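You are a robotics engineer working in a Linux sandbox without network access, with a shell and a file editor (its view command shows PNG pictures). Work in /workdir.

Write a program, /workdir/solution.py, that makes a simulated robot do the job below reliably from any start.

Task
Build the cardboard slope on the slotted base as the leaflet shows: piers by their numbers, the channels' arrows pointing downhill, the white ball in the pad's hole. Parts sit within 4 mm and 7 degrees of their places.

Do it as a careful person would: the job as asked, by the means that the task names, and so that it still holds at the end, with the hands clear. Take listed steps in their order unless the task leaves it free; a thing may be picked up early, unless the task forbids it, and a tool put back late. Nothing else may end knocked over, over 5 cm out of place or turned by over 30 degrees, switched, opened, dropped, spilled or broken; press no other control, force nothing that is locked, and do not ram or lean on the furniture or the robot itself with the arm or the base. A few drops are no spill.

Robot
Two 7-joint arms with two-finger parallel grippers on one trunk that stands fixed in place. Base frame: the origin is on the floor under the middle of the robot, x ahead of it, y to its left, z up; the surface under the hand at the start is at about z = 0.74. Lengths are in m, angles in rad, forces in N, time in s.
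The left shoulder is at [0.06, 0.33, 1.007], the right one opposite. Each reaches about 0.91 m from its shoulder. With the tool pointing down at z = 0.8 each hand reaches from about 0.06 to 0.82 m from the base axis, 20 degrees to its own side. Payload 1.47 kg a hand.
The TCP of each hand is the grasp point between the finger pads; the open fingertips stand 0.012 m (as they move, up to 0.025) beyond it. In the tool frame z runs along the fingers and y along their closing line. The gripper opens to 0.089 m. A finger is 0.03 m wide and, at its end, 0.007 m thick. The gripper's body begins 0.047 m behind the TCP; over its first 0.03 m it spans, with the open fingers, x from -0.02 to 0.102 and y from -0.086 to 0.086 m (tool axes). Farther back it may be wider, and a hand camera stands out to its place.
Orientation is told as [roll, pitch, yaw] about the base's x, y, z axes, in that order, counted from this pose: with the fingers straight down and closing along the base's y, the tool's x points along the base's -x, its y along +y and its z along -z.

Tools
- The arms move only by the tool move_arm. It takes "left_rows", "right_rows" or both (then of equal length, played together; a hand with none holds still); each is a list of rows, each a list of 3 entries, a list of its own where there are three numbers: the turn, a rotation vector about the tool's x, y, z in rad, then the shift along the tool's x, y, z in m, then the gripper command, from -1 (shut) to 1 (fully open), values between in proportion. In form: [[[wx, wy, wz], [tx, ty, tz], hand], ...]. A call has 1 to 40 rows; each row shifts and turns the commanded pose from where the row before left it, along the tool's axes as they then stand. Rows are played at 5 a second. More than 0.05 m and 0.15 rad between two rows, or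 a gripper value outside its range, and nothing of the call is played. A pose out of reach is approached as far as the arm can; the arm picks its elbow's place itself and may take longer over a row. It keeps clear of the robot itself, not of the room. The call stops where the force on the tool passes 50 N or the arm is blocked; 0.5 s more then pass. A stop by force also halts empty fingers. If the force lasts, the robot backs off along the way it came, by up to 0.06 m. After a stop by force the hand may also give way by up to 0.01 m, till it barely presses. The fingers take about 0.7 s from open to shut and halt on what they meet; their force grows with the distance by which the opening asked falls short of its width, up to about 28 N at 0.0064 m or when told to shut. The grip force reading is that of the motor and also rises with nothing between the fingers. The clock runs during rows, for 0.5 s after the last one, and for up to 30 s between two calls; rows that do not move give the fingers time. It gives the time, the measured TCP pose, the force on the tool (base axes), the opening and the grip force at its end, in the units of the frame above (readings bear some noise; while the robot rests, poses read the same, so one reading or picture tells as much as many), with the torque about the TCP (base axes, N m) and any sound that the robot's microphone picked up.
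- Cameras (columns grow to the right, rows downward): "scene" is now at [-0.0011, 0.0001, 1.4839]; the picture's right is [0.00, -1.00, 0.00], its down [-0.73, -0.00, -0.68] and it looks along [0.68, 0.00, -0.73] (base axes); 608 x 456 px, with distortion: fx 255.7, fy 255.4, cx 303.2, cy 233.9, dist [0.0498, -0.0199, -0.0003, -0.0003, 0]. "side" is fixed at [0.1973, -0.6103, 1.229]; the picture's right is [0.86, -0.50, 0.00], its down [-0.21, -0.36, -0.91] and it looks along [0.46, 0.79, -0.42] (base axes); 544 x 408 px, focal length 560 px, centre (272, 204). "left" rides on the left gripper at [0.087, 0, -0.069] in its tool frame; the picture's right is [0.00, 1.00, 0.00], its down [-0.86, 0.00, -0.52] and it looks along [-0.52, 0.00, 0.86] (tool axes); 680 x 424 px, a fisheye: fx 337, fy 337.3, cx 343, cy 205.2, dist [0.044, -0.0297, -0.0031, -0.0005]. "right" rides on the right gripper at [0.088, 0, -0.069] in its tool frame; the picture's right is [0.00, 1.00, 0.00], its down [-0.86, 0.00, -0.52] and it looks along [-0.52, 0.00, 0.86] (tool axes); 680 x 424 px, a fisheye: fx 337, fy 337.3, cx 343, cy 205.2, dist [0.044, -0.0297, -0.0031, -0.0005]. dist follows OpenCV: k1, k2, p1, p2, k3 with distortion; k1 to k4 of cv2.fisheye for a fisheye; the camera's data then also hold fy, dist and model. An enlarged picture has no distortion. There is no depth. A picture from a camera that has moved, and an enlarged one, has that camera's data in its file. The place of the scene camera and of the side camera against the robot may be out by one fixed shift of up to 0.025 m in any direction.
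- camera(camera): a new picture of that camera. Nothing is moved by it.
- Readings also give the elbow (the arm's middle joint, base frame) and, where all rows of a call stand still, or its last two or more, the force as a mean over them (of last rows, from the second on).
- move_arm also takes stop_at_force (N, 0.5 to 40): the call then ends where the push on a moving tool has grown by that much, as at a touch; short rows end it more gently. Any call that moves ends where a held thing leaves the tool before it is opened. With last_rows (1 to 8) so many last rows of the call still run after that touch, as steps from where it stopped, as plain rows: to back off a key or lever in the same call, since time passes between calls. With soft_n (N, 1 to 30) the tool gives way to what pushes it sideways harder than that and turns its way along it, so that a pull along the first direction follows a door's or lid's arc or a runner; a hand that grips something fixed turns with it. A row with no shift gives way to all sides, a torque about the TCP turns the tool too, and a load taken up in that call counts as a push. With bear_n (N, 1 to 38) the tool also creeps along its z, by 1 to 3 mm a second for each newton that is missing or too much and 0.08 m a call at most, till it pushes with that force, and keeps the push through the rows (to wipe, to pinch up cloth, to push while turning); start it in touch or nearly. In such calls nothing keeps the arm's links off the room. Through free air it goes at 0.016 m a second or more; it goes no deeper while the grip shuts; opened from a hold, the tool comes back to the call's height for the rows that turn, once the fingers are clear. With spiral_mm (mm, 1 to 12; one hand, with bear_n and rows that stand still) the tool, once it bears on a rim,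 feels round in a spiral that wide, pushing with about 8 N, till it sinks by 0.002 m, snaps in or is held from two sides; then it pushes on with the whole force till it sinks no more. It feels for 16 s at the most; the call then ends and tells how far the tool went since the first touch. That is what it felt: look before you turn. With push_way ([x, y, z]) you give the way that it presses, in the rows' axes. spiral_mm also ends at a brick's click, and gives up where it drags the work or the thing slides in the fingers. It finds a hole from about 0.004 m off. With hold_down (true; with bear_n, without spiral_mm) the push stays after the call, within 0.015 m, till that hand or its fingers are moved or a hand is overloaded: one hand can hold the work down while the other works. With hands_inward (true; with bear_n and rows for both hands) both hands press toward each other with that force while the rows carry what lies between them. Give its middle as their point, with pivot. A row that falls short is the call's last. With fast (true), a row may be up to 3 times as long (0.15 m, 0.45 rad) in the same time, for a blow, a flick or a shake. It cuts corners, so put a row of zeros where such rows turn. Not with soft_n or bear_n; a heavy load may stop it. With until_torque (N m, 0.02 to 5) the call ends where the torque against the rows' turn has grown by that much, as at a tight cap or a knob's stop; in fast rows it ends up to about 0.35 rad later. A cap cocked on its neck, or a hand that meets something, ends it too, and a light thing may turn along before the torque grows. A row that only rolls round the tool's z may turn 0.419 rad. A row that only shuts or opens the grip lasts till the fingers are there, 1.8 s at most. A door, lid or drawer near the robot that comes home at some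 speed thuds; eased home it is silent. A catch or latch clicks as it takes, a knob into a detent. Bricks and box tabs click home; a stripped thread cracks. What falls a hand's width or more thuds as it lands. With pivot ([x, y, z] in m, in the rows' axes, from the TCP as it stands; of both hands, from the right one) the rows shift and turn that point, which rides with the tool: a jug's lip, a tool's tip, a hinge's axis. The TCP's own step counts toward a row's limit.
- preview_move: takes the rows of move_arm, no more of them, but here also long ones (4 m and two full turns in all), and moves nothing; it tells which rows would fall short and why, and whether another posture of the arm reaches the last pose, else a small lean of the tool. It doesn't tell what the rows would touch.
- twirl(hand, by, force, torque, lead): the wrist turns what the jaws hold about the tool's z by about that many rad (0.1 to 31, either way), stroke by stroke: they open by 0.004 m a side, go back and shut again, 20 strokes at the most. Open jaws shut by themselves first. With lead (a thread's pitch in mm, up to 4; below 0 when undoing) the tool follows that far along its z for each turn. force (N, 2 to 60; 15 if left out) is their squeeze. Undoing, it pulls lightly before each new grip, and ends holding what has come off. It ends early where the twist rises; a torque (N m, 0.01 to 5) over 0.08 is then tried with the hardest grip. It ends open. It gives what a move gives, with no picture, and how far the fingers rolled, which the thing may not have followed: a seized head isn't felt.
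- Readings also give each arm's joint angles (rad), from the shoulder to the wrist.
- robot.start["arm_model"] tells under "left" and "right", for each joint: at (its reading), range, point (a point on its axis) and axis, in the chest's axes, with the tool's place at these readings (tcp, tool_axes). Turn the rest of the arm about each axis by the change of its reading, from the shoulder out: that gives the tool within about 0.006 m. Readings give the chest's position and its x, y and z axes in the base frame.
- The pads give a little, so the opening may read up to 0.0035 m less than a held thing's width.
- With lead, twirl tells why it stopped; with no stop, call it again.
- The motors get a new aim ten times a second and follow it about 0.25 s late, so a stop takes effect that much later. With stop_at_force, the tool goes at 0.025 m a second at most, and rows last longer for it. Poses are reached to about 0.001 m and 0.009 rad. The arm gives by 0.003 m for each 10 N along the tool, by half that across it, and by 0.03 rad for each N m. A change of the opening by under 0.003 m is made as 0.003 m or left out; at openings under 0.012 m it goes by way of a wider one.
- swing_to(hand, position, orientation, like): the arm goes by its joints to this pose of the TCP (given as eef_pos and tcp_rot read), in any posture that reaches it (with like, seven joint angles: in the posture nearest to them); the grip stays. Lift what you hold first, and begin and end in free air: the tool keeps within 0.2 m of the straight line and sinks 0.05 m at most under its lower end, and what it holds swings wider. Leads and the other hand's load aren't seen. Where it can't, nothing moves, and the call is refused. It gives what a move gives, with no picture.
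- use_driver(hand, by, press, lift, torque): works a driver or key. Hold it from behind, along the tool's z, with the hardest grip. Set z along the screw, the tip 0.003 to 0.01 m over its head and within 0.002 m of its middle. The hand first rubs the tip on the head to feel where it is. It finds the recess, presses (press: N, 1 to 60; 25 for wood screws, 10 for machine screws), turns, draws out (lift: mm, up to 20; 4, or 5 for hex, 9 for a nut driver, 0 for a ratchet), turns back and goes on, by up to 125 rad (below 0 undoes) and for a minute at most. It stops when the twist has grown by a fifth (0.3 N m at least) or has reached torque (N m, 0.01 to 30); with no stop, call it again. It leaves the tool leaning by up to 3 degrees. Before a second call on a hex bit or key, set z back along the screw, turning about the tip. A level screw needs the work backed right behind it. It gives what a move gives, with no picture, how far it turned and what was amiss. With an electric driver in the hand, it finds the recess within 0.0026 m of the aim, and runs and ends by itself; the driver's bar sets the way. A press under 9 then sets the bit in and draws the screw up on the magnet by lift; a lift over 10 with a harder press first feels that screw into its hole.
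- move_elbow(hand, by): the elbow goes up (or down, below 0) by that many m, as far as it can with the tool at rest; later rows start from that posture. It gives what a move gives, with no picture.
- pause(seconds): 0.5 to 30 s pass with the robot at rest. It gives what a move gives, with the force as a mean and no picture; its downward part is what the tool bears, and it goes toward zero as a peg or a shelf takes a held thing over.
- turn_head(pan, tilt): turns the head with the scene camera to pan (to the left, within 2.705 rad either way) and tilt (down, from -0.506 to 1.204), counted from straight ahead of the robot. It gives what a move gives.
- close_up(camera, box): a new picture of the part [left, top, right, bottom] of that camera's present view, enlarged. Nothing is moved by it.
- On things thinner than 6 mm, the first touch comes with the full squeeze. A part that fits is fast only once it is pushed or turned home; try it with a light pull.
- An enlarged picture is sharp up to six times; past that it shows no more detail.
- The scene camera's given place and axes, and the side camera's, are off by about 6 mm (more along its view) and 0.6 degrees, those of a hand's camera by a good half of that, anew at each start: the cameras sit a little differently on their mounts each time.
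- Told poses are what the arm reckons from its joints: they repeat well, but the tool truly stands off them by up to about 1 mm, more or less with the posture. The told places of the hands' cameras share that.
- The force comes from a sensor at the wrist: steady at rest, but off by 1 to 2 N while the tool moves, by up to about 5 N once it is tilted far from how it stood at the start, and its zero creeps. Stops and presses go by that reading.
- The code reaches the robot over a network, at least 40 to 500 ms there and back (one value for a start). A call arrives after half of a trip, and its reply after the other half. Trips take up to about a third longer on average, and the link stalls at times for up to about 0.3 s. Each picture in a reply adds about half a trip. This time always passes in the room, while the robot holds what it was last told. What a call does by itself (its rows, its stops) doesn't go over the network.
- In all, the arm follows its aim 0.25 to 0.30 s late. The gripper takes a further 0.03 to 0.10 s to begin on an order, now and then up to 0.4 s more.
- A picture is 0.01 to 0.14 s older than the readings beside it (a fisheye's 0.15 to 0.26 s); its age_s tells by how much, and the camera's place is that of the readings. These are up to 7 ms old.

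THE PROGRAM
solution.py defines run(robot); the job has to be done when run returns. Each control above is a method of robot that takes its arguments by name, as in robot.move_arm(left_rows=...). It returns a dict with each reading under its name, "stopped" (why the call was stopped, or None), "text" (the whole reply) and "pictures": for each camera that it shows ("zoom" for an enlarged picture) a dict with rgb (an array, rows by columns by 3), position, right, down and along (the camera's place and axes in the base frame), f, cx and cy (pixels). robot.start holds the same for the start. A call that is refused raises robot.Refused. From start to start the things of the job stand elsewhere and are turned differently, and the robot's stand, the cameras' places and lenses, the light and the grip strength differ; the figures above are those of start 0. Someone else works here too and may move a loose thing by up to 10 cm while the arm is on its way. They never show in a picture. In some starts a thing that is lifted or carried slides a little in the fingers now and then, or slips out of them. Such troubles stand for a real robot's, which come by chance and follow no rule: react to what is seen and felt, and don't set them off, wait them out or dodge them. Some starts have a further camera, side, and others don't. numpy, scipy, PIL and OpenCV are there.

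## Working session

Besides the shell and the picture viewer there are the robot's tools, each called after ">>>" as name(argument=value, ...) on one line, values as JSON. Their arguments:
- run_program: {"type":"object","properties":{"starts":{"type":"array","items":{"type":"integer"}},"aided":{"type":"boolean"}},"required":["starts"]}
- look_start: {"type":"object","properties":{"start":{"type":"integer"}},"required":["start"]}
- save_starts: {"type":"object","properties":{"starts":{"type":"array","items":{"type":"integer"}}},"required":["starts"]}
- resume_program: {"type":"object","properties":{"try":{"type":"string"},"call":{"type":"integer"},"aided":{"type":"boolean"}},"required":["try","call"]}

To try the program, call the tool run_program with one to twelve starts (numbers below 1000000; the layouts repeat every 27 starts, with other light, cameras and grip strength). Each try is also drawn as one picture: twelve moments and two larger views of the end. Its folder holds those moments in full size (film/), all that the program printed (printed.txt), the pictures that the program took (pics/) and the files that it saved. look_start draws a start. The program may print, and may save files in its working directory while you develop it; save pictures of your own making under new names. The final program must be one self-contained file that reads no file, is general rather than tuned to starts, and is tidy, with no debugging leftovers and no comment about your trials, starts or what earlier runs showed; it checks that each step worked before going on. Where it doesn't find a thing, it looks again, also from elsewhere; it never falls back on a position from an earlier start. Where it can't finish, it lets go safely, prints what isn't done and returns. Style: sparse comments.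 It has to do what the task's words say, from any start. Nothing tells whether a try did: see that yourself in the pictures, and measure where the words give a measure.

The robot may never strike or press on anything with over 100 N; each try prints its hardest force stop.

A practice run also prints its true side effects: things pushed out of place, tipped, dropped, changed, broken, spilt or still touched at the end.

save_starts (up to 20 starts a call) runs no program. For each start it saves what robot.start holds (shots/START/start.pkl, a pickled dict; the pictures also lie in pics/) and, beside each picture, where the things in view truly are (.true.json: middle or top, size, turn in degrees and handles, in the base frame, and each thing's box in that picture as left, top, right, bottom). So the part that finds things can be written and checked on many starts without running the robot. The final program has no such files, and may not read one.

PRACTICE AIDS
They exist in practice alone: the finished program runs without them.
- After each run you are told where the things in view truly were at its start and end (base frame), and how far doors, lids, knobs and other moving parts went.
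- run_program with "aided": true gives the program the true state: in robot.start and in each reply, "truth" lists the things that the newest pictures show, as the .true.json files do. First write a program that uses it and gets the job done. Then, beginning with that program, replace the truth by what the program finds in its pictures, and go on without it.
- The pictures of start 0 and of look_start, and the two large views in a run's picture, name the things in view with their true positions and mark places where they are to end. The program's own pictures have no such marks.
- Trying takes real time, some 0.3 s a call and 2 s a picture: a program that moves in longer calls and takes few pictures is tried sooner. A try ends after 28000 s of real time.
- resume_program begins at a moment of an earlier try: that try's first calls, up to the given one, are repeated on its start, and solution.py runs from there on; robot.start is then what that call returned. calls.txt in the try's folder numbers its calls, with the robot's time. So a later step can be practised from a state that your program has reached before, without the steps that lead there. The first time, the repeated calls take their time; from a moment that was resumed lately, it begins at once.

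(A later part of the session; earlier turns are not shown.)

```bash
cd /workdir && ls && wc -l src/*.py && cat src/a_geom.py src/b_shapes.py
```

```text
pics
runs
shots
solution.py
src
start0
tools
view
   98 src/a_geom.py
  195 src/b_shapes.py
  205 src/c_vision.py
  171 src/c_wfind.py
   56 src/d_dbg.py
  150 src/e_arm.py
  144 src/f_plan.py
   52 src/g_scene.py
  317 src/z_main.py
 1388 total
"""Builds the cardboard slope in the leaflet's order: piers, pad, backstop, channels, ball."""
import collections
import itertools

import cv2
import numpy as np
from scipy.spatial.transform import Rotation

MM = 0.001
DEG = np.pi / 180
TABLE = 0.74
UP = np.array([0.0, 0.0, 1.0])
POINTING_DOWN = np.diag([-1.0, 1.0, -1.0])
HANDS = ("left", "right")


def rot(vector):
    return Rotation.from_rotvec(vector).as_matrix()


def rotvec(matrix):
    return Rotation.from_matrix(matrix).as_rotvec()


def pose(place=(0, 0, 0), axes=None):
    out = np.eye(4)
    out[:3, 3] = place
    if axes is not None:
        out[:3, :3] = axes
    return out


def flat(x, y, yaw=0.0, z=TABLE):
    return pose((x, y, z), rot(UP * yaw))


def inverse(frame):
    return pose(-frame[:3, :3].T @ frame[:3, 3], frame[:3, :3].T)


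def carry(frame, points):
    return np.asarray(points) @ frame[:3, :3].T + frame[:3, 3]


def nudged(frame, step):
    return frame @ pose(step[:3], rot(step[3:]))


def shifted(frame, by):
    return pose(by) @ frame


def difference(a, b):
    """The step, in a's axes, that leads from a to b."""
    between = inverse(a) @ b
    return np.r_[between[:3, 3], rotvec(between[:3, :3])]


def unit(vectors):
    return vectors / (np.linalg.norm(vectors, axis=-1, keepdims=True) + 1e-12)


def yaw_of(frame):
    return np.arctan2(frame[1, 0], frame[0, 0])


def box(x, y, z):
    """A box from three ranges in mm; a single number stands for a range about zero."""
    return np.array([(-r, r) if np.isscalar(r) else sorted(r) for r in (x, y, z)], float).T * MM


def box_distance(points, boxes):
    beyond = np.maximum(boxes[:, 0] - points[..., None, :], points[..., None, :] - boxes[:, 1])
    return (np.linalg.norm(np.maximum(beyond, 0), axis=-1) + np.minimum(beyond.max(-1), 0)).min(-1)


def lowest(frame, boxes):
    return frame[2, 3] + (boxes * frame[2, :3]).min(1).sum(1).min()


def first_hit(origin, points, boxes):
    """Where the rays from origin through the points enter the boxes: 1 is at the point."""
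    ways = (points - origin)[:, None, :] + 1e-12
    low, high = (boxes[:, 0] - origin) / ways, (boxes[:, 1] - origin) / ways
    enter, leave = np.minimum(low, high).max(-1), np.maximum(low, high).min(-1)
    return np.where((enter < leave) & (enter > 0), enter, np.inf).min(-1)


def surface_points(boxes, spacing):
    points = []
    for low, high in boxes:
        ticks = [np.linspace(a, b, int(np.ceil((b - a) / spacing)) + 1) for a, b in zip(low, high)]
        grid = np.stack(np.meshgrid(*ticks), -1).reshape(-1, 3)
        points.append(grid[(np.isclose(grid, low) | np.isclose(grid, high)).any(1)])
    points = np.concatenate(points)
    return points[box_distance(points, boxes) > -0.5 * MM]


LIGHT, RED, YELLOW, BEVEL, EITHER = range(5)


def stroke(a, b, darker, facing=UP, tone=LIGHT, spacing=3.0):
    """Samples of an edge from a to b (mm), as rows of place, tangent, darker side, tone, face normal."""
    a, b = np.array(a, float), np.array(b, float)
    count = max(1, round(np.linalg.norm(b - a) / spacing) - 1)
    along = (np.arange(count) + 1.0) / (count + 1)
    return [np.r_[(a + t * (b - a)) * MM, unit(b - a), darker, tone, facing] for t in along]


def polygon(corners, z, spacing=3.0):
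    """The edges of a level figure that is dark inside if its corners run clockwise."""
    corners = np.c_[np.reshape(corners, (-1, 2)), np.full(np.size(corners) // 2, z)]
    return [row for a, b in zip(corners, np.roll(corners, -1, 0))
            for row in stroke(a, b, np.cross(unit(b - a), UP), spacing=spacing)]


def ring(inner, outer, z):
    angles = np.arange(24) * 15 * DEG
    circle = np.c_[np.cos(angles), np.sin(angles)] / np.cos(7.5 * DEG)
    return polygon(circle * inner, z) + polygon(circle[::-1] * outer, z)


class Shape:
    """A part as boxes, with the edges that a camera can find on it."""

    def __init__(self, boxes, tone=None, marks=(), radius=None):
        self.boxes = np.array(boxes)
        self.tone, self.radius = tone, radius
        self.marks = np.array(marks).reshape(-1, 13)
        self.rim = self._rim() if tone is not None else np.zeros((0, 12))
        self.low, self.high = self.boxes[:, 0].min(0), self.boxes[:, 1].max(0)
        self.middle = (self.low + self.high) / 2
        self.corners = np.array([list(itertools.product(*b.T)) for b in self.boxes])
        self.points = surface_points(self.boxes, 8 * MM if len(self.boxes) > 20 else 4 * MM)
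        self.enough = 20 if radius else max(25, 0.3 * len(self.edges(UP)))

    def _rim(self):
        rows, eye = [], np.eye(3)
        for corners, axis in itertools.product(self.boxes, range(3)):
            i, j = (axis + 1) % 3, (axis + 2) % 3
            length = corners[1, axis] - corners[0, axis]
            count = max(2, int(length / (2.5 * MM)))
            for a, b, k in itertools.product((0, 1), (0, 1), range(count)):
                point = np.zeros(3)
                point[[i, j]] = corners[a, i], corners[b, j]
                point[axis] = corners[0, axis] + length * (k + 1) / (count + 1)
                rows.append(np.r_[point, eye[axis], eye[i] * (2 * a - 1), eye[j] * (2 * b - 1)])
        rows = np.array(rows)
        for a, b in ((1, 1), (1, -1), (-1, 1)):
            beside = rows[:, :3] + 0.1 * MM * (a * rows[:, 6:9] + b * rows[:, 9:12])
            rows = rows[box_distance(beside, self.boxes) > 0]
        return rows

    def edges(self, eye):
        """Edge samples seen from eye (own axes): place, tangent, the side where the tone falls, tone."""
        if self.radius:
            sight = unit(eye)
            first = unit(np.cross(sight, (0.3, 0.5, 0.8)))
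            angles = np.arange(48)[:, None] * 7.5 * DEG
            out = np.cos(angles) * first + np.sin(angles) * np.cross(sight, first)
            sine = self.radius / np.linalg.norm(eye)
            points = self.radius * (out * np.sqrt(1 - sine ** 2) + sight * sine)
            return np.c_[points, np.cross(sight, out), out, np.full(48, EITHER)][out[:, 2] > -0.06]
        marks = self.marks[(unit(eye - self.marks[:, :3]) * self.marks[:, 10:]).sum(1) > 0.2, :10]
        sight = eye - self.rim[:, :3]
        rim = self.rim[((sight * self.rim[:, 6:9]).sum(1) > 0) != ((sight * self.rim[:, 9:12]).sum(1) > 0)]
        outline = np.c_[rim[:, :6], rim[:, 6:9] + rim[:, 9:12], np.full(len(rim), self.tone or 0)]
        outside = outline[:, :3] + 1.5 * MM * across(outline, eye)
        rows = np.r_[marks, outline[np.isinf(first_hit(eye, outside, self.boxes))]]
        return rows[first_hit(eye, rows[:, :3], self.boxes) > 0.997]


def across(rows, eye):
    """For each edge sample, the way to its darker side, square to the line of sight."""
    ways = unit(np.cross(rows[:, 3:6], rows[:, :3] - eye))
    return ways * np.sign((ways * rows[:, 6:9]).sum(1))[:, None]


# Measures of the kit in mm. The base's x runs downhill, a channel's along its arrows.
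DECK, SLOT_FLOOR, NOTCH, BALL_RADIUS = 18.0, 6.0, 10.0, 9.5
SLOTS = {"pier 1": -170.0, "pier 2": -60.0, "pier 3": -10.0, "pier 4": 100.0, "backstop": 185.3}
HEIGHTS = {"pier 1": 104.0, "pier 2": 88.0, "pier 3": 61.0, "pier 4": 45.0, "backstop": 60.0}
HOLDER_SLOTS = (-80.0, -40.0, 0.0, 40.0, 80.0)
PIERS_UNDER = {"upper channel": ("pier 1", "pier 2"), "lower channel": ("pier 3", "pier 4")}
PAD_AT = 148.0
DIGITS = (
    (-162.3, -23.4, -162.3, -21, -158.2, -21, -158.2, -9.5, -162.2, -11.7, -162.3, -9.3, -158.2, -6.6,
     -154.9, -6.6, -154.9, -20.9, -151.1, -21, -151.1, -23.4),
    (-52.3, -23.4, -52.3, -21.2, -51.5, -19.4, -45.6, -13.7, -44.3, -11.5, -44.7, -9.6, -46.3, -8.8, -48.2, -9.3,
     -49.3, -11.2, -52, -11.1, -51.6, -8.7, -48.8, -6.6, -45.5, -6.4, -43.2, -7, -41.1, -9.8, -41.4, -13,
     -48.6, -20.7, -40.9, -20.7, -40.9, -23.3),
    (2.5, -23.5, -0.8, -22, -2.3, -19, 0.7, -18.6, 2.9, -21, 5.8, -20.4, 6.4, -17.6, 4.8, -16.2, 2, -16, 2, -13.8,
     5.1, -13, 5.9, -10.4, 3.8, -8.7, 0.9, -11, -1.9, -10.8, 0, -7, 5.1, -6.3, 9, -8.8, 8.8, -12.7, 5.9, -14.8,
     9.1, -16.5, 9.6, -19.5, 7.6, -22.8),
    (87.7, -23.4, 87.6, -19.9, 80, -19.9, 80, -17.5, 87, -6.6, 90.7, -6.6, 90.7, -17.4, 93.1, -17.5, 93.1, -19.8,
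     90.7, -19.9, 90.7, -23.4))
ARROW = np.array([(-25, -1.2), (-25, 1.2), (18, 1.2), (10, 6), (11, 8), (25.5, 1), (25.5, -1), (11, -8), (10, -6),
                  (18, -1.2)])
BARBS = np.array([(x + 11.5 + t * 6, side * (6.5 - t * 3), 9) for x in (-38, 38) for side in (-1, 1)
                  for t in (0, 0.5, 1)]) * MM


def base_shape():
    boxes = [box(200, 36, (0, DECK)), box(226, 13, (0, 8))]
    marks = polygon((-200, -36.1, 200, -36.1, 200, 36.1, -200, 36.1), DECK, 6.0)
    for side in (-1, 1):
        boxes += [box((PAD_AT + 26 * side, PAD_AT + 29.2 * side), 29.2, (DECK, DECK + 5)),
                  box((PAD_AT - 26, PAD_AT + 26), (26 * side, 29.2 * side), (DECK, DECK + 5))]
        for x in SLOTS.values():
            marks += stroke((x + 3.8 * side, -27, DECK), (x + 3.8 * side, 27, DECK), (-side, 0, 0), tone=BEVEL)
            marks += stroke((x - 3, 26.75 * side, DECK), (x + 3, 26.75 * side, DECK), (0, -side, 0), spacing=2.0)
    return Shape(boxes, marks=marks + [row for digit in DIGITS for row in polygon(digit, DECK, 2.0)])


def card_shape(height, notch):
    ears = [box(3, (side * 17, side * 26), (height - notch, height)) for side in (-1, 1) if notch]
    return Shape([box(3, 26, (0, height - notch))] + ears, RED)


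def leaflet_shape():
    """A tent of two boards, as a stack of steps; its front foot lies along x and it rises toward y."""
    facing = unit(np.array([0, -265, 96.5]))
    steps = [box(210, (96.5 * z / 265, 193 - 96.5 * z / 265), (z - 6, z + 6)) for z in range(5, 265, 10)]
    marks = stroke((-210, 0, 0.5), (210, 0, 0.5), (0, -1, 0), facing, spacing=8.0)
    for side in (-1, 1):
        marks += stroke((210 * side, 0, 0), (210 * side, 29, 80), (side, 0, 0), facing, spacing=8.0)
    return Shape(steps, marks=marks)


BASE, LEAFLET = base_shape(), leaflet_shape()
HOLDER = Shape([box(100, 36, (0, DECK))], YELLOW)
CARDS = {name: card_shape(height, NOTCH * (name != "backstop")) for name, height in HEIGHTS.items()}
CHANNEL = Shape([box(85, 15, (6, 9)), box(85, (12, 15), (9, 19)), box(85, (-15, -12), (9, 19)),
                 box((60.5, 69.5), 13, (0, 6)), box((-69.5, -60.5), 13, (0, 6))],
                RED, polygon(ARROW - (38, 0), 9) + polygon(ARROW + (38, 0), 9))
PAD = Shape([box(25, 25, (0, 16))], RED, ring(10.8, 12.5, 16) + ring(18.9, 20.5, 16))
BALL = Shape([box(7.5, 7.5, 7.5)], radius=BALL_RADIUS * MM)


def fingertip(opening):
    """How far the fingertips stand beyond the TCP."""
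    return np.interp(opening, [0, 0.015, 0.03, 0.05, 0.07, 0.089], [24.6, 25.1, 24.7, 22.6, 18.7, 12.3]) * MM


def gripper_boxes(opening):
    tip, half = fingertip(opening) / MM, opening / 2 / MM
    knuckle = np.interp(opening, [0, 0.022, 0.045, 0.089], [52, 60, 69, 86])
    boxes = []
    for side in (-1, 1):
        boxes += [box(13, (side * half, side * (half + 7)), (tip - 42, tip)),
                  box(16, (side * half, side * (half + 7)), (tip - 42, tip - 3)),
                  box(10, (side * half, side * (half + 14)), (tip - 42, tip - 9)),
                  box(15, (side * max(half - 8, 0), side * (half + 17)), (-47, tip - 42)),
                  box(8, (side * half, side * (half + 32)), (-47, tip - 52)),
                  box(8, (side * half, side * knuckle), (-85, tip - 60))]
    return np.array(boxes + [box((-22, 33), 54, (-110, -46)), box((-55, -22), 16, (-120, -72)),
                             box(46, 46, (-260, -110)), box((72, 105), 14, (-90, -56))])


class Thing:
    """A shape at a pose, on its own or riding on a carrier."""

    def __init__(self, name, shape, own, carrier=None):
        self.name, self.shape, self.own, self.carrier = name, shape, own, carrier
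        self.fit = 0.0

    @property
    def frame(self):
        return self.own if self.carrier is None else self.carrier.frame @ self.own

    @frame.setter
    def frame(self, frame):
        self.own = frame if self.carrier is None else inverse(self.carrier.frame) @ frame

    @property
    def middle(self):
        return carry(self.frame, self.shape.middle)

    def ride(self, carrier):
        frame, self.carrier = self.frame, carrier
        self.frame = frame

    def at(self, frame):
        return Thing(self.name, self.shape, frame)

    def distance(self, points):
        return box_distance(carry(inverse(self.frame), points), self.shape.boxes)

    def hits(self, eye, points):
        back = inverse(self.frame)
        return first_hit(carry(back, eye), carry(back, points), self.shape.boxes)
```

```bash
cd /workdir && cat src/c_vision.py src/c_wfind.py
```

```text
def play(shift, turn):
    return np.r_[np.broadcast_to(shift, 3) * MM, np.broadcast_to(turn, 3) * DEG]


ON_TABLE = play((10, 10, 0), (0, 0, 10))
MOUNT_PLAY = play((4, 4, 6), 0.5)
POSE_PLAY = play(0.6, 0.1)


class Lens:
    """What is learnt about one camera: how it truly sits on its mount, and its colour cast."""

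    def __init__(self):
        self.frame = np.eye(4)
        self.gains = None


class View:
    """A picture with its camera, as maps of lightness, redness and yellowness."""

    def __init__(self, picture, lens, screens=()):
        self.lens, self.screens = lens, screens
        axes = np.array([picture[key] for key in ("right", "down", "along")], float).T
        self.told = pose(picture["position"], Rotation.from_matrix(axes).as_matrix())
        self.frame = np.eye(4)
        self.focal = np.array([picture["f"], picture.get("fy", picture["f"])])
        self.centre = np.array([picture["cx"], picture["cy"]]) - 0.5
        self.model, self.dist = picture.get("model"), picture.get("dist")
        rgb = cv2.GaussianBlur(np.asarray(picture["rgb"], np.float32), (0, 0), 0.7)
        self.size = np.array(rgb.shape[1::-1])
        if lens.gains is None:
            lit = rgb[(rgb.min(2) > 30) & (rgb.max(2) < 240)]
            lens.gains = 1 / np.median(lit / lit.mean(1, keepdims=True), 0)
        r, g, b = cv2.split((rgb * lens.gains).astype(np.float32))
        floor = 0.12 * np.percentile(g, 70)
        light = np.log((r + g + b) / 3 + floor)
        self.tones = [light, (r - g) / (r + g + floor), (g - b) / (g + b + floor), light, light]
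        self.rgb = picture["rgb"]  #DBG

    @property
    def camera(self):
        return self.told @ self.lens.frame @ self.frame

    @property
    def eye(self):
        return self.camera[:3, 3]

    def pixels(self, local):
        x, y, z = local[..., 0], local[..., 1], local[..., 2]
        if self.model == "fisheye":
            radius = np.hypot(x, y) + 1e-12
            angle = np.minimum(np.arctan2(radius, z), 1.4)
            scale = angle * np.polyval(np.r_[self.dist[::-1], 1], angle ** 2) / radius
        else:
            scale = 1 / np.maximum(z, 1e-3)
            if self.model:
                square = np.minimum((x * x + y * y) * scale ** 2, 3)
                scale = scale * (1 + square * (self.dist[0] + square * self.dist[1]))
        return np.stack([x * scale, y * scale], -1) * self.focal + self.centre

    def project(self, points):
        return self.pixels(carry(inverse(self.camera), points))

    def holds(self, pixels, margin=2):
        inside = ((pixels > margin) & (pixels < self.size - 1 - margin)).all(-1)
        if self.model == "fisheye":
            inside &= np.linalg.norm((pixels - self.centre) / self.focal, axis=-1) < 1.0
        return inside

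    def read(self, tone, pixels):
        where = pixels.reshape(len(pixels), -1, 2).astype(np.float32)
        values = cv2.remap(self.tones[tone], where, None, cv2.INTER_LINEAR, borderMode=cv2.BORDER_REPLICATE)
        return values.reshape(pixels.shape[:-1])

    def shows(self, points, things=()):
        """Which points lie in the picture, hidden neither by the grippers nor by the things."""
        shown = self.holds(self.project(points), 4)
        for frame, boxes in self.screens:
            shown &= first_hit(carry(inverse(frame), self.eye), carry(inverse(frame), points), boxes) > 1
        for thing in things:
            shown &= thing.hits(self.eye, points) > 0.985
        return shown

    def mask(self, things):
        """The pixels that the things cover."""
        mask = np.zeros(self.size[::-1], np.uint8)
        for thing in things:
            for corners in thing.shape.corners:
                steps = [np.linspace(corners[k], corners[k + 4], 2 + int(np.ptp(corners[:, 0]) / 0.05)) for k in range(4)]
                pixels = np.clip(self.project(carry(thing.frame, np.stack(steps, 1))), -3000, 3000)
                for piece in np.concatenate([pixels[:-1], pixels[1:]], 1):
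                    cv2.fillConvexPoly(mask, cv2.convexHull(np.round(piece * 4).astype(np.int32)), 1, shift=2)
        return mask


def visible_edges(view, thing, scene):
    """The thing's edge samples that should show in the view, in its own axes."""
    eye = carry(inverse(thing.frame), view.eye)
    rows = thing.shape.edges(eye)
    rows = rows[view.holds(view.project(carry(thing.frame, rows[:, :3])), 4)]
    outside, inside = (carry(thing.frame, rows[:, :3] + by * MM * across(rows, eye)) for by in (1.5, -1.5))
    others = [other for other in scene if other.name != thing.name]
    keep = view.shows(outside, others) & view.shows(inside, others)
    for other in others:
        if other.shape.tone == RED:
            keep &= ~np.isin(rows[:, 9], (RED, YELLOW)) | np.isinf(other.hits(view.eye, outside))
    return rows[keep]


# By tone: the least step that makes an edge, and how unsure its place is, in pixels and in metres.
STEP_NEEDED = np.array([0.07, 0.035, 0.04, 0.07, 0.045])
EDGE_BLUR = np.array([0.45, 0.7, 0.7, 0.45, 0.45])
EDGE_DOUBT = np.array([0.2, 0.25, 0.3, 0.9, 0.2]) * MM


class Match:
    """Edge samples of one thing in one view, and where the picture shows them."""

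    def __init__(self, view, thing, rows, span):
        self.view, self.thing, self.points = view, thing, rows[:, :3]
        world, turn = carry(thing.frame, self.points), thing.frame[:3, :3].T
        pixels = view.project(world)
        tangent = unit(view.project(world + 1e-4 * rows[:, 3:6] @ turn) - pixels)
        normal = tangent[:, ::-1] * (1, -1)
        falling = view.project(world + 1e-4 * rows[:, 6:9] @ turn) - pixels
        self.normal = normal * np.sign((normal * falling).sum(1))[:, None]
        scale = view.focal[0] / np.linalg.norm(world - view.eye, axis=1)
        tones = rows[:, 9].astype(int)
        self.noise = np.maximum(EDGE_BLUR[tones], EDGE_DOUBT[tones] * scale)
        step = np.maximum(0.5, span * scale / 10)
        offsets, aside = np.arange(-13, 14), np.linspace(-1, 1, 5)
        reach = np.maximum(1.0, 0.9 * MM * scale)
        grid = (pixels[:, None, None] + (step[:, None] * self.normal)[:, None, None] * offsets[:, None, None]
                + (reach[:, None] * tangent)[:, None, None] * aside[:, None])
        profile = np.zeros(grid.shape[:2])
        for tone in set(tones):
            profile[tones == tone] = view.read(tone, grid[tones == tone]).mean(2)
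        grey = np.isin(tones, (LIGHT, BEVEL))
        profile[grey] = np.exp(profile[grey] - profile[grey].mean(1, keepdims=True))
        drop = (profile[:, :-4] + profile[:, 1:-3] - profile[:, 3:-1] - profile[:, 4:]) / 2
        drop[tones == EITHER] = np.abs(drop[tones == EITHER])
        inner = drop[:, 1:-1]
        peaks = (inner >= drop[:, :-2]) & (inner >= drop[:, 2:]) & (inner > STEP_NEEDED[tones, None])
        spread = (offsets[3:-3] * (step / np.maximum(span * scale, 1.5))[:, None]) ** 2
        best = (np.where(peaks, np.sqrt(np.abs(inner)), 0) * np.exp(-spread)).argmax(1)
        index = np.arange(len(best))
        before, peak, after = (drop[index, best + k] for k in range(3))
        fine = np.clip((before - after) / (2 * np.minimum(before - 2 * peak + after, -1e-6)), -0.5, 0.5)
        self.found = peaks[index, best]
        self.seen = pixels + ((best - 10 + fine) * step)[:, None] * self.normal
        self.slack = np.maximum(self.noise * 2, span * scale * 0.35)

    def errors(self):
        return ((self.view.project(carry(self.thing.frame, self.points)) - self.seen) * self.normal).sum(1)

    def agreeing(self):
        return self.found & (np.abs(self.errors()) < 3 * self.noise)

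    def slopes(self, mover):
        """How the errors change with a step of the mover in its own axes; None if it has no part in them."""
        if mover is self.view or mover is self.view.lens:
            frame, sign = self.view.camera, -1
        elif mover is self.thing or mover is self.thing.carrier:
            frame, sign = mover.frame, 1
        else:
            return None
        world = carry(self.thing.frame, self.points)
        moved = self.view.project(world + 1e-5 * frame[:3, :3].T[:, None]) - self.view.project(world)
        pull = (moved * self.normal).sum(2).T / 1e-5
        return sign * np.c_[pull, np.cross(carry(inverse(frame), world), pull)]


def fit(views, things, free, others=(), spans=(6, 4, 2.5, 1.5, 1.0)):
    """Moves the free things, views and lenses, each within its play, till the things' edges lie on the pictures'.

    Each thing's fit becomes the share of its visible edges that the pictures confirm."""
    def place(mover):
        return getattr(mover, "own", mover.frame)

    origins = [place(mover).copy() for mover in free]
    scale = np.concatenate(list(free.values()))
    names = {thing.name for thing in things}
    scene = list(things) + [other for other in others if other.name not in names]
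    matches = []
    for span in spans:
        pairs = [(view, thing, visible_edges(view, thing, scene)) for view in views for thing in things]
        matches = [Match(*pair, span * MM) for pair in pairs if len(pair[2]) > 3]
        slopes = [np.hstack([np.zeros((len(match.points), 6)) if part is None else part
                             for part in map(match.slopes, free)]) * scale for match in matches]
        for _ in range(3):
            moved = np.concatenate([difference(origin, place(mover)) for origin, mover in zip(origins, free)])
            normal, side = np.eye(len(scale)), -moved / np.where(scale > 0, scale, np.inf)
            for match, rows in zip(matches, slopes):
                errors = match.errors()
                weights = 0.25 * match.found / (match.noise * (1 + (errors / match.slack) ** 2)) ** 2
                normal += rows.T @ (rows * weights[:, None])
                side -= rows.T @ (weights * errors)
            for mover, step in zip(free, (np.linalg.solve(normal, side) * scale).reshape(-1, 6)):
                mover.frame = nudged(mover.frame, step)
    for thing in things:
        verdicts = [verdict for match in matches if match.thing is thing for verdict in match.agreeing()]
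        thing.fit = sum(verdicts) / max(len(verdicts), thing.shape.enough)
    return matches


CELL = 2 * MM
BENCH = np.array([(0.36, -0.60), (0.96, 0.50)])


def about(point, radius):
    return np.array([point[:2] - radius, point[:2] + radius])


def table_grid(area, z):
    x, y = np.meshgrid(*(np.arange(low, high, CELL) for low, high in area.T), indexing="ij")
    return np.stack([x, y, np.full_like(x, TABLE + z)], -1)


def falls(view, tone, area, z):
    """For eight directions, maps of the level at height z that tell where the tone falls that way."""
    pixels = view.project(table_grid(area, z))
    level = view.read(tone, pixels)
    slope = np.stack([cv2.Sobel(level, cv2.CV_32F, 0, 1), cv2.Sobel(level, cv2.CV_32F, 1, 0)], -1) / 4
    size = np.linalg.norm(slope, axis=-1, keepdims=True)
    slope *= view.holds(pixels, 4)[..., None] * size / (size ** 2 + (1.5 * STEP_NEEDED[tone]) ** 2)
    ways = np.float32([(np.cos(angle), np.sin(angle)) for angle in np.arange(8) * 45 * DEG])
    return np.array([cv2.dilate(np.maximum(-slope @ way, 0) ** 2, np.ones((2, 2))) for way in ways])


def propose(view, shape, rest, yaws, area, count):
    """The likeliest poses of the shape, lying on the table as rest tells, with its origin in the area."""
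    above = carry(inverse(rest), np.array([0.01, -0.02, 2.0]))
    rows = shape.edges(above)
    rows = rows[::max(1, len(rows) // 90)]
    places, ways = carry(rest, rows[:, :3]), across(rows, above) @ rest[:3, :3].T
    border = int(np.linalg.norm(places[:, :2], axis=1).max() / CELL) + 2
    wider = area + np.array([[-border], [border]]) * CELL
    maps, layers = {}, []
    for z, tone in zip(np.round(places[:, 2] / (3 * MM)) * 3 * MM, rows[:, 9].astype(int)):
        if (tone, z) not in maps:
            maps[tone, z] = falls(view, tone, wider, z)
            if tone in (RED, YELLOW):
                maps[tone, z] = np.maximum(maps[tone, z], falls(view, tone, wider, min(z, 3 * MM)))
        layers.append(maps[tone, z])
    grid = table_grid(area - CELL / 2, 0)
    size = np.minimum(np.array(layers[0].shape[1:]) - 2 * border, grid.shape[:2])
    best, best_yaw = np.zeros(size, np.float32), np.zeros(size)
    for yaw in yaws:
        cells = np.round(places @ rot(UP * yaw).T / CELL).astype(int) + border
        sides = np.round((np.arctan2(ways[:, 1], ways[:, 0]) + yaw) / (45 * DEG)).astype(int) % 8
        score = np.zeros(size, np.float32)
        for layer, side, (i, j, _) in zip(layers, sides, cells):
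            score += layer[side, i:i + size[0], j:j + size[1]]
        best_yaw[score > best] = yaw
        best = np.maximum(best, score)
    frames, grid = [], grid[:size[0], :size[1]]
    for _ in range(count):
        cell = np.unravel_index(best.argmax(), best.shape)
        frames.append(flat(*grid[cell][:2], best_yaw[cell]) @ rest)
        local = carry(inverse(frames[-1]), grid[..., :2] @ np.eye(2, 3) + UP * carry(frames[-1], shape.middle)[2])
        best[box_distance(local, np.array([[shape.low, shape.high]])) < 8 * MM] = 0
    return frames


def table_play(frame):
    """The play of a thing that lies on the table with one of its axes upright."""
    upright = np.abs(frame[2, :3]) > 0.7
    return play(np.where(upright, 0.6, 10.0), np.where(upright, 10.0, 0.3))


def search(view, name, shape, yaws, area=BENCH, others=(), rest=np.eye(4), count=3):
    """Things of that shape on the table, the best confirmed first."""
    found = [Thing(name, shape, frame) for frame in propose(view, shape, rest, yaws * DEG, area, count)]
    for thing in found:
        refit(view, thing, table_play(thing.frame), others)
    return sorted(found, key=lambda thing: -thing.fit)


def refit(view, thing, slack, others, spans=(6, 4, 2.5, 1.5, 1.0)):
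    """Fits one thing; a channel is turned to match its arrows."""
    fit([view], [thing], {thing: slack}, others, spans)
    if thing.shape is CHANNEL and arrow_contrast(view, thing, others) < -0.04:
        thing.frame = thing.frame @ HALF_TURN
        fit([view], [thing], {thing: slack}, others, spans[-3:])
    return thing.fit


def arrow_contrast(view, channel, others=()):
    """Above zero if the arrows point along the channel's x, below if they point the other way."""
    tones = []
    for points in (BARBS * (-1, 1, 1), BARBS):
        points = carry(channel.frame, points)
        shown = view.shows(points, [channel] + [other for other in others if other.name != channel.name])
        if shown.sum() < 3:
            return 0.0
        tones.append(view.read(LIGHT, view.project(points[shown])).mean())
    return tones[0] - tones[1]


def looks_white(view, ball, others):
    """Whether the ball's face is even, pale, and lighter than what lies round it."""
    angles = np.arange(24)[:, None] * 15 * DEG
    first = unit(np.cross(view.eye - ball.middle, (1, 0, 0)))
    rim = BALL.radius * (np.cos(angles) * first + np.sin(angles) * unit(np.cross(view.eye - ball.middle, first)))
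    face, around = (ball.middle + np.concatenate([rim * part for part in parts]) for parts in ((0.1, 0.3, 0.5), (1.6, 2)))
    face = face[view.shows(face, [other for other in others if other.name != ball.name])]
    around = around[view.shows(around)]
    if len(face) < 20 or len(around) < 10:
        return False
    light, red, yellow = (view.read(tone, view.project(face)) for tone in (LIGHT, RED, YELLOW))
    beside = np.median(view.read(LIGHT, view.project(around)))
    return np.ptp(light) < 0.6 and np.percentile(light, 80) > beside and np.median(red) < 0.08 and np.median(yellow) < 0.11


def search_ball(view, area=BENCH, others=(), count=6):
    """White balls on the table, the best confirmed first."""
    grid = table_grid(area, 12 * MM)
    pixels = view.project(grid)
    light, red, yellow = (view.read(tone, pixels) for tone in (LIGHT, RED, YELLOW))
    offsets = np.round([(8 * np.cos(angle), 8 * np.sin(angle)) for angle in np.arange(12) * 30 * DEG]).astype(int)
    around = np.sort([np.roll(cv2.blur(light, (2, 2)), offset, (0, 1)) for offset in offsets], 0)[-3]
    pale = cv2.blur(np.maximum(red, yellow * 0.7), (3, 3)) < 0.08
    inner = cv2.erode(cv2.blur(light, (3, 3)), np.ones((2, 2)))
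    score = np.where(pale & view.holds(pixels, 8), inner - around, -1)
    found, solid = [], [other for other in others if other.shape is not BALL]
    while len(found) < count and score.max() > -0.05:
        spot = grid[np.unravel_index(score.argmax(), score.shape)]
        score[np.linalg.norm(grid - spot, axis=-1) < 14 * MM] = -1
        if view.shows(spot[None], solid)[0] and all(other.distance(spot) > 8 * MM for other in solid):
            found.append(Thing("ball", BALL, flat(*spot[:2], 0, TABLE + BALL_RADIUS * MM)))
            refit(view, found[-1], play((5, 5, 0), 0), others, (4, 2.5, 1.5))
    return sorted((ball for ball in found if looks_white(view, ball, others)), key=lambda ball: -ball.fit)


def clutter_map(views, things):
    """Points of the table where every view that shows them has colour or edges that the things don't explain."""
    grid = table_grid(BENCH, 8 * MM)
    votes, looks = np.zeros((2, *grid.shape[:2]))
    for view in views:
        pixels = view.project(grid)
        light, red, yellow = (view.read(tone, pixels) for tone in (LIGHT, RED, YELLOW))
        known = cv2.remap(view.mask(things), pixels.astype(np.float32), None, cv2.INTER_NEAREST)
        open_table = view.shows(grid.reshape(-1, 3)).reshape(known.shape) & (cv2.dilate(known, np.ones((9, 9))) == 0)
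        odd = (cv2.morphologyEx(light, cv2.MORPH_GRADIENT, np.ones((3, 3))) > 0.2) | (np.hypot(red, yellow) > 0.12)
        votes += open_table & (cv2.dilate(np.uint8(odd & open_table), np.ones((3, 3))) > 0)
        looks += open_table
    taken = cv2.morphologyEx(np.uint8((votes == looks) & (looks > 0)), cv2.MORPH_OPEN, np.ones((3, 3)))
    return grid[::2, ::2][taken[::2, ::2] > 0]


HALF_TURN = pose(axes=rot(UP * np.pi))


def holder_slot(x):
    return pose((x * MM, 0, SLOT_FLOOR * MM))


def sort_cards(views, holder):
    """The cards in the holder, in the order whose outlines best cover the pictures' cardboard."""
    choices = [[Thing(name, CARDS[name], holder_slot(x), holder) for name in CARDS] for x in HOLDER_SLOTS]
    orders = list(itertools.permutations(range(len(CARDS))))
    scores = np.zeros(len(orders))
    for view in views:
        masks = np.array([[view.mask([card]) for card in row] for row in choices], bool)
        doubtful = masks.any((0, 1)) & ~masks.all(1).any(0)
        if doubtful.sum() < 100:
            continue
        card_tone = np.percentile(view.tones[RED][masks.all(1).any(0)], 70)
        limit = card_tone * np.where(view.mask([holder])[doubtful], 0.62, 0.4)
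        evidence = np.clip((view.tones[RED][doubtful] - limit) / (0.15 * card_tone), -1, 1)
        masks = masks[:, :, doubtful]
        scores += [evidence[masks[range(len(order)), order].any(0)].sum() for order in orders]
    log("order", np.sort(scores)[::-1][:4].round())  #DBG
    return [row[k] for row, k in zip(choices, orders[scores.argmax()])]
```

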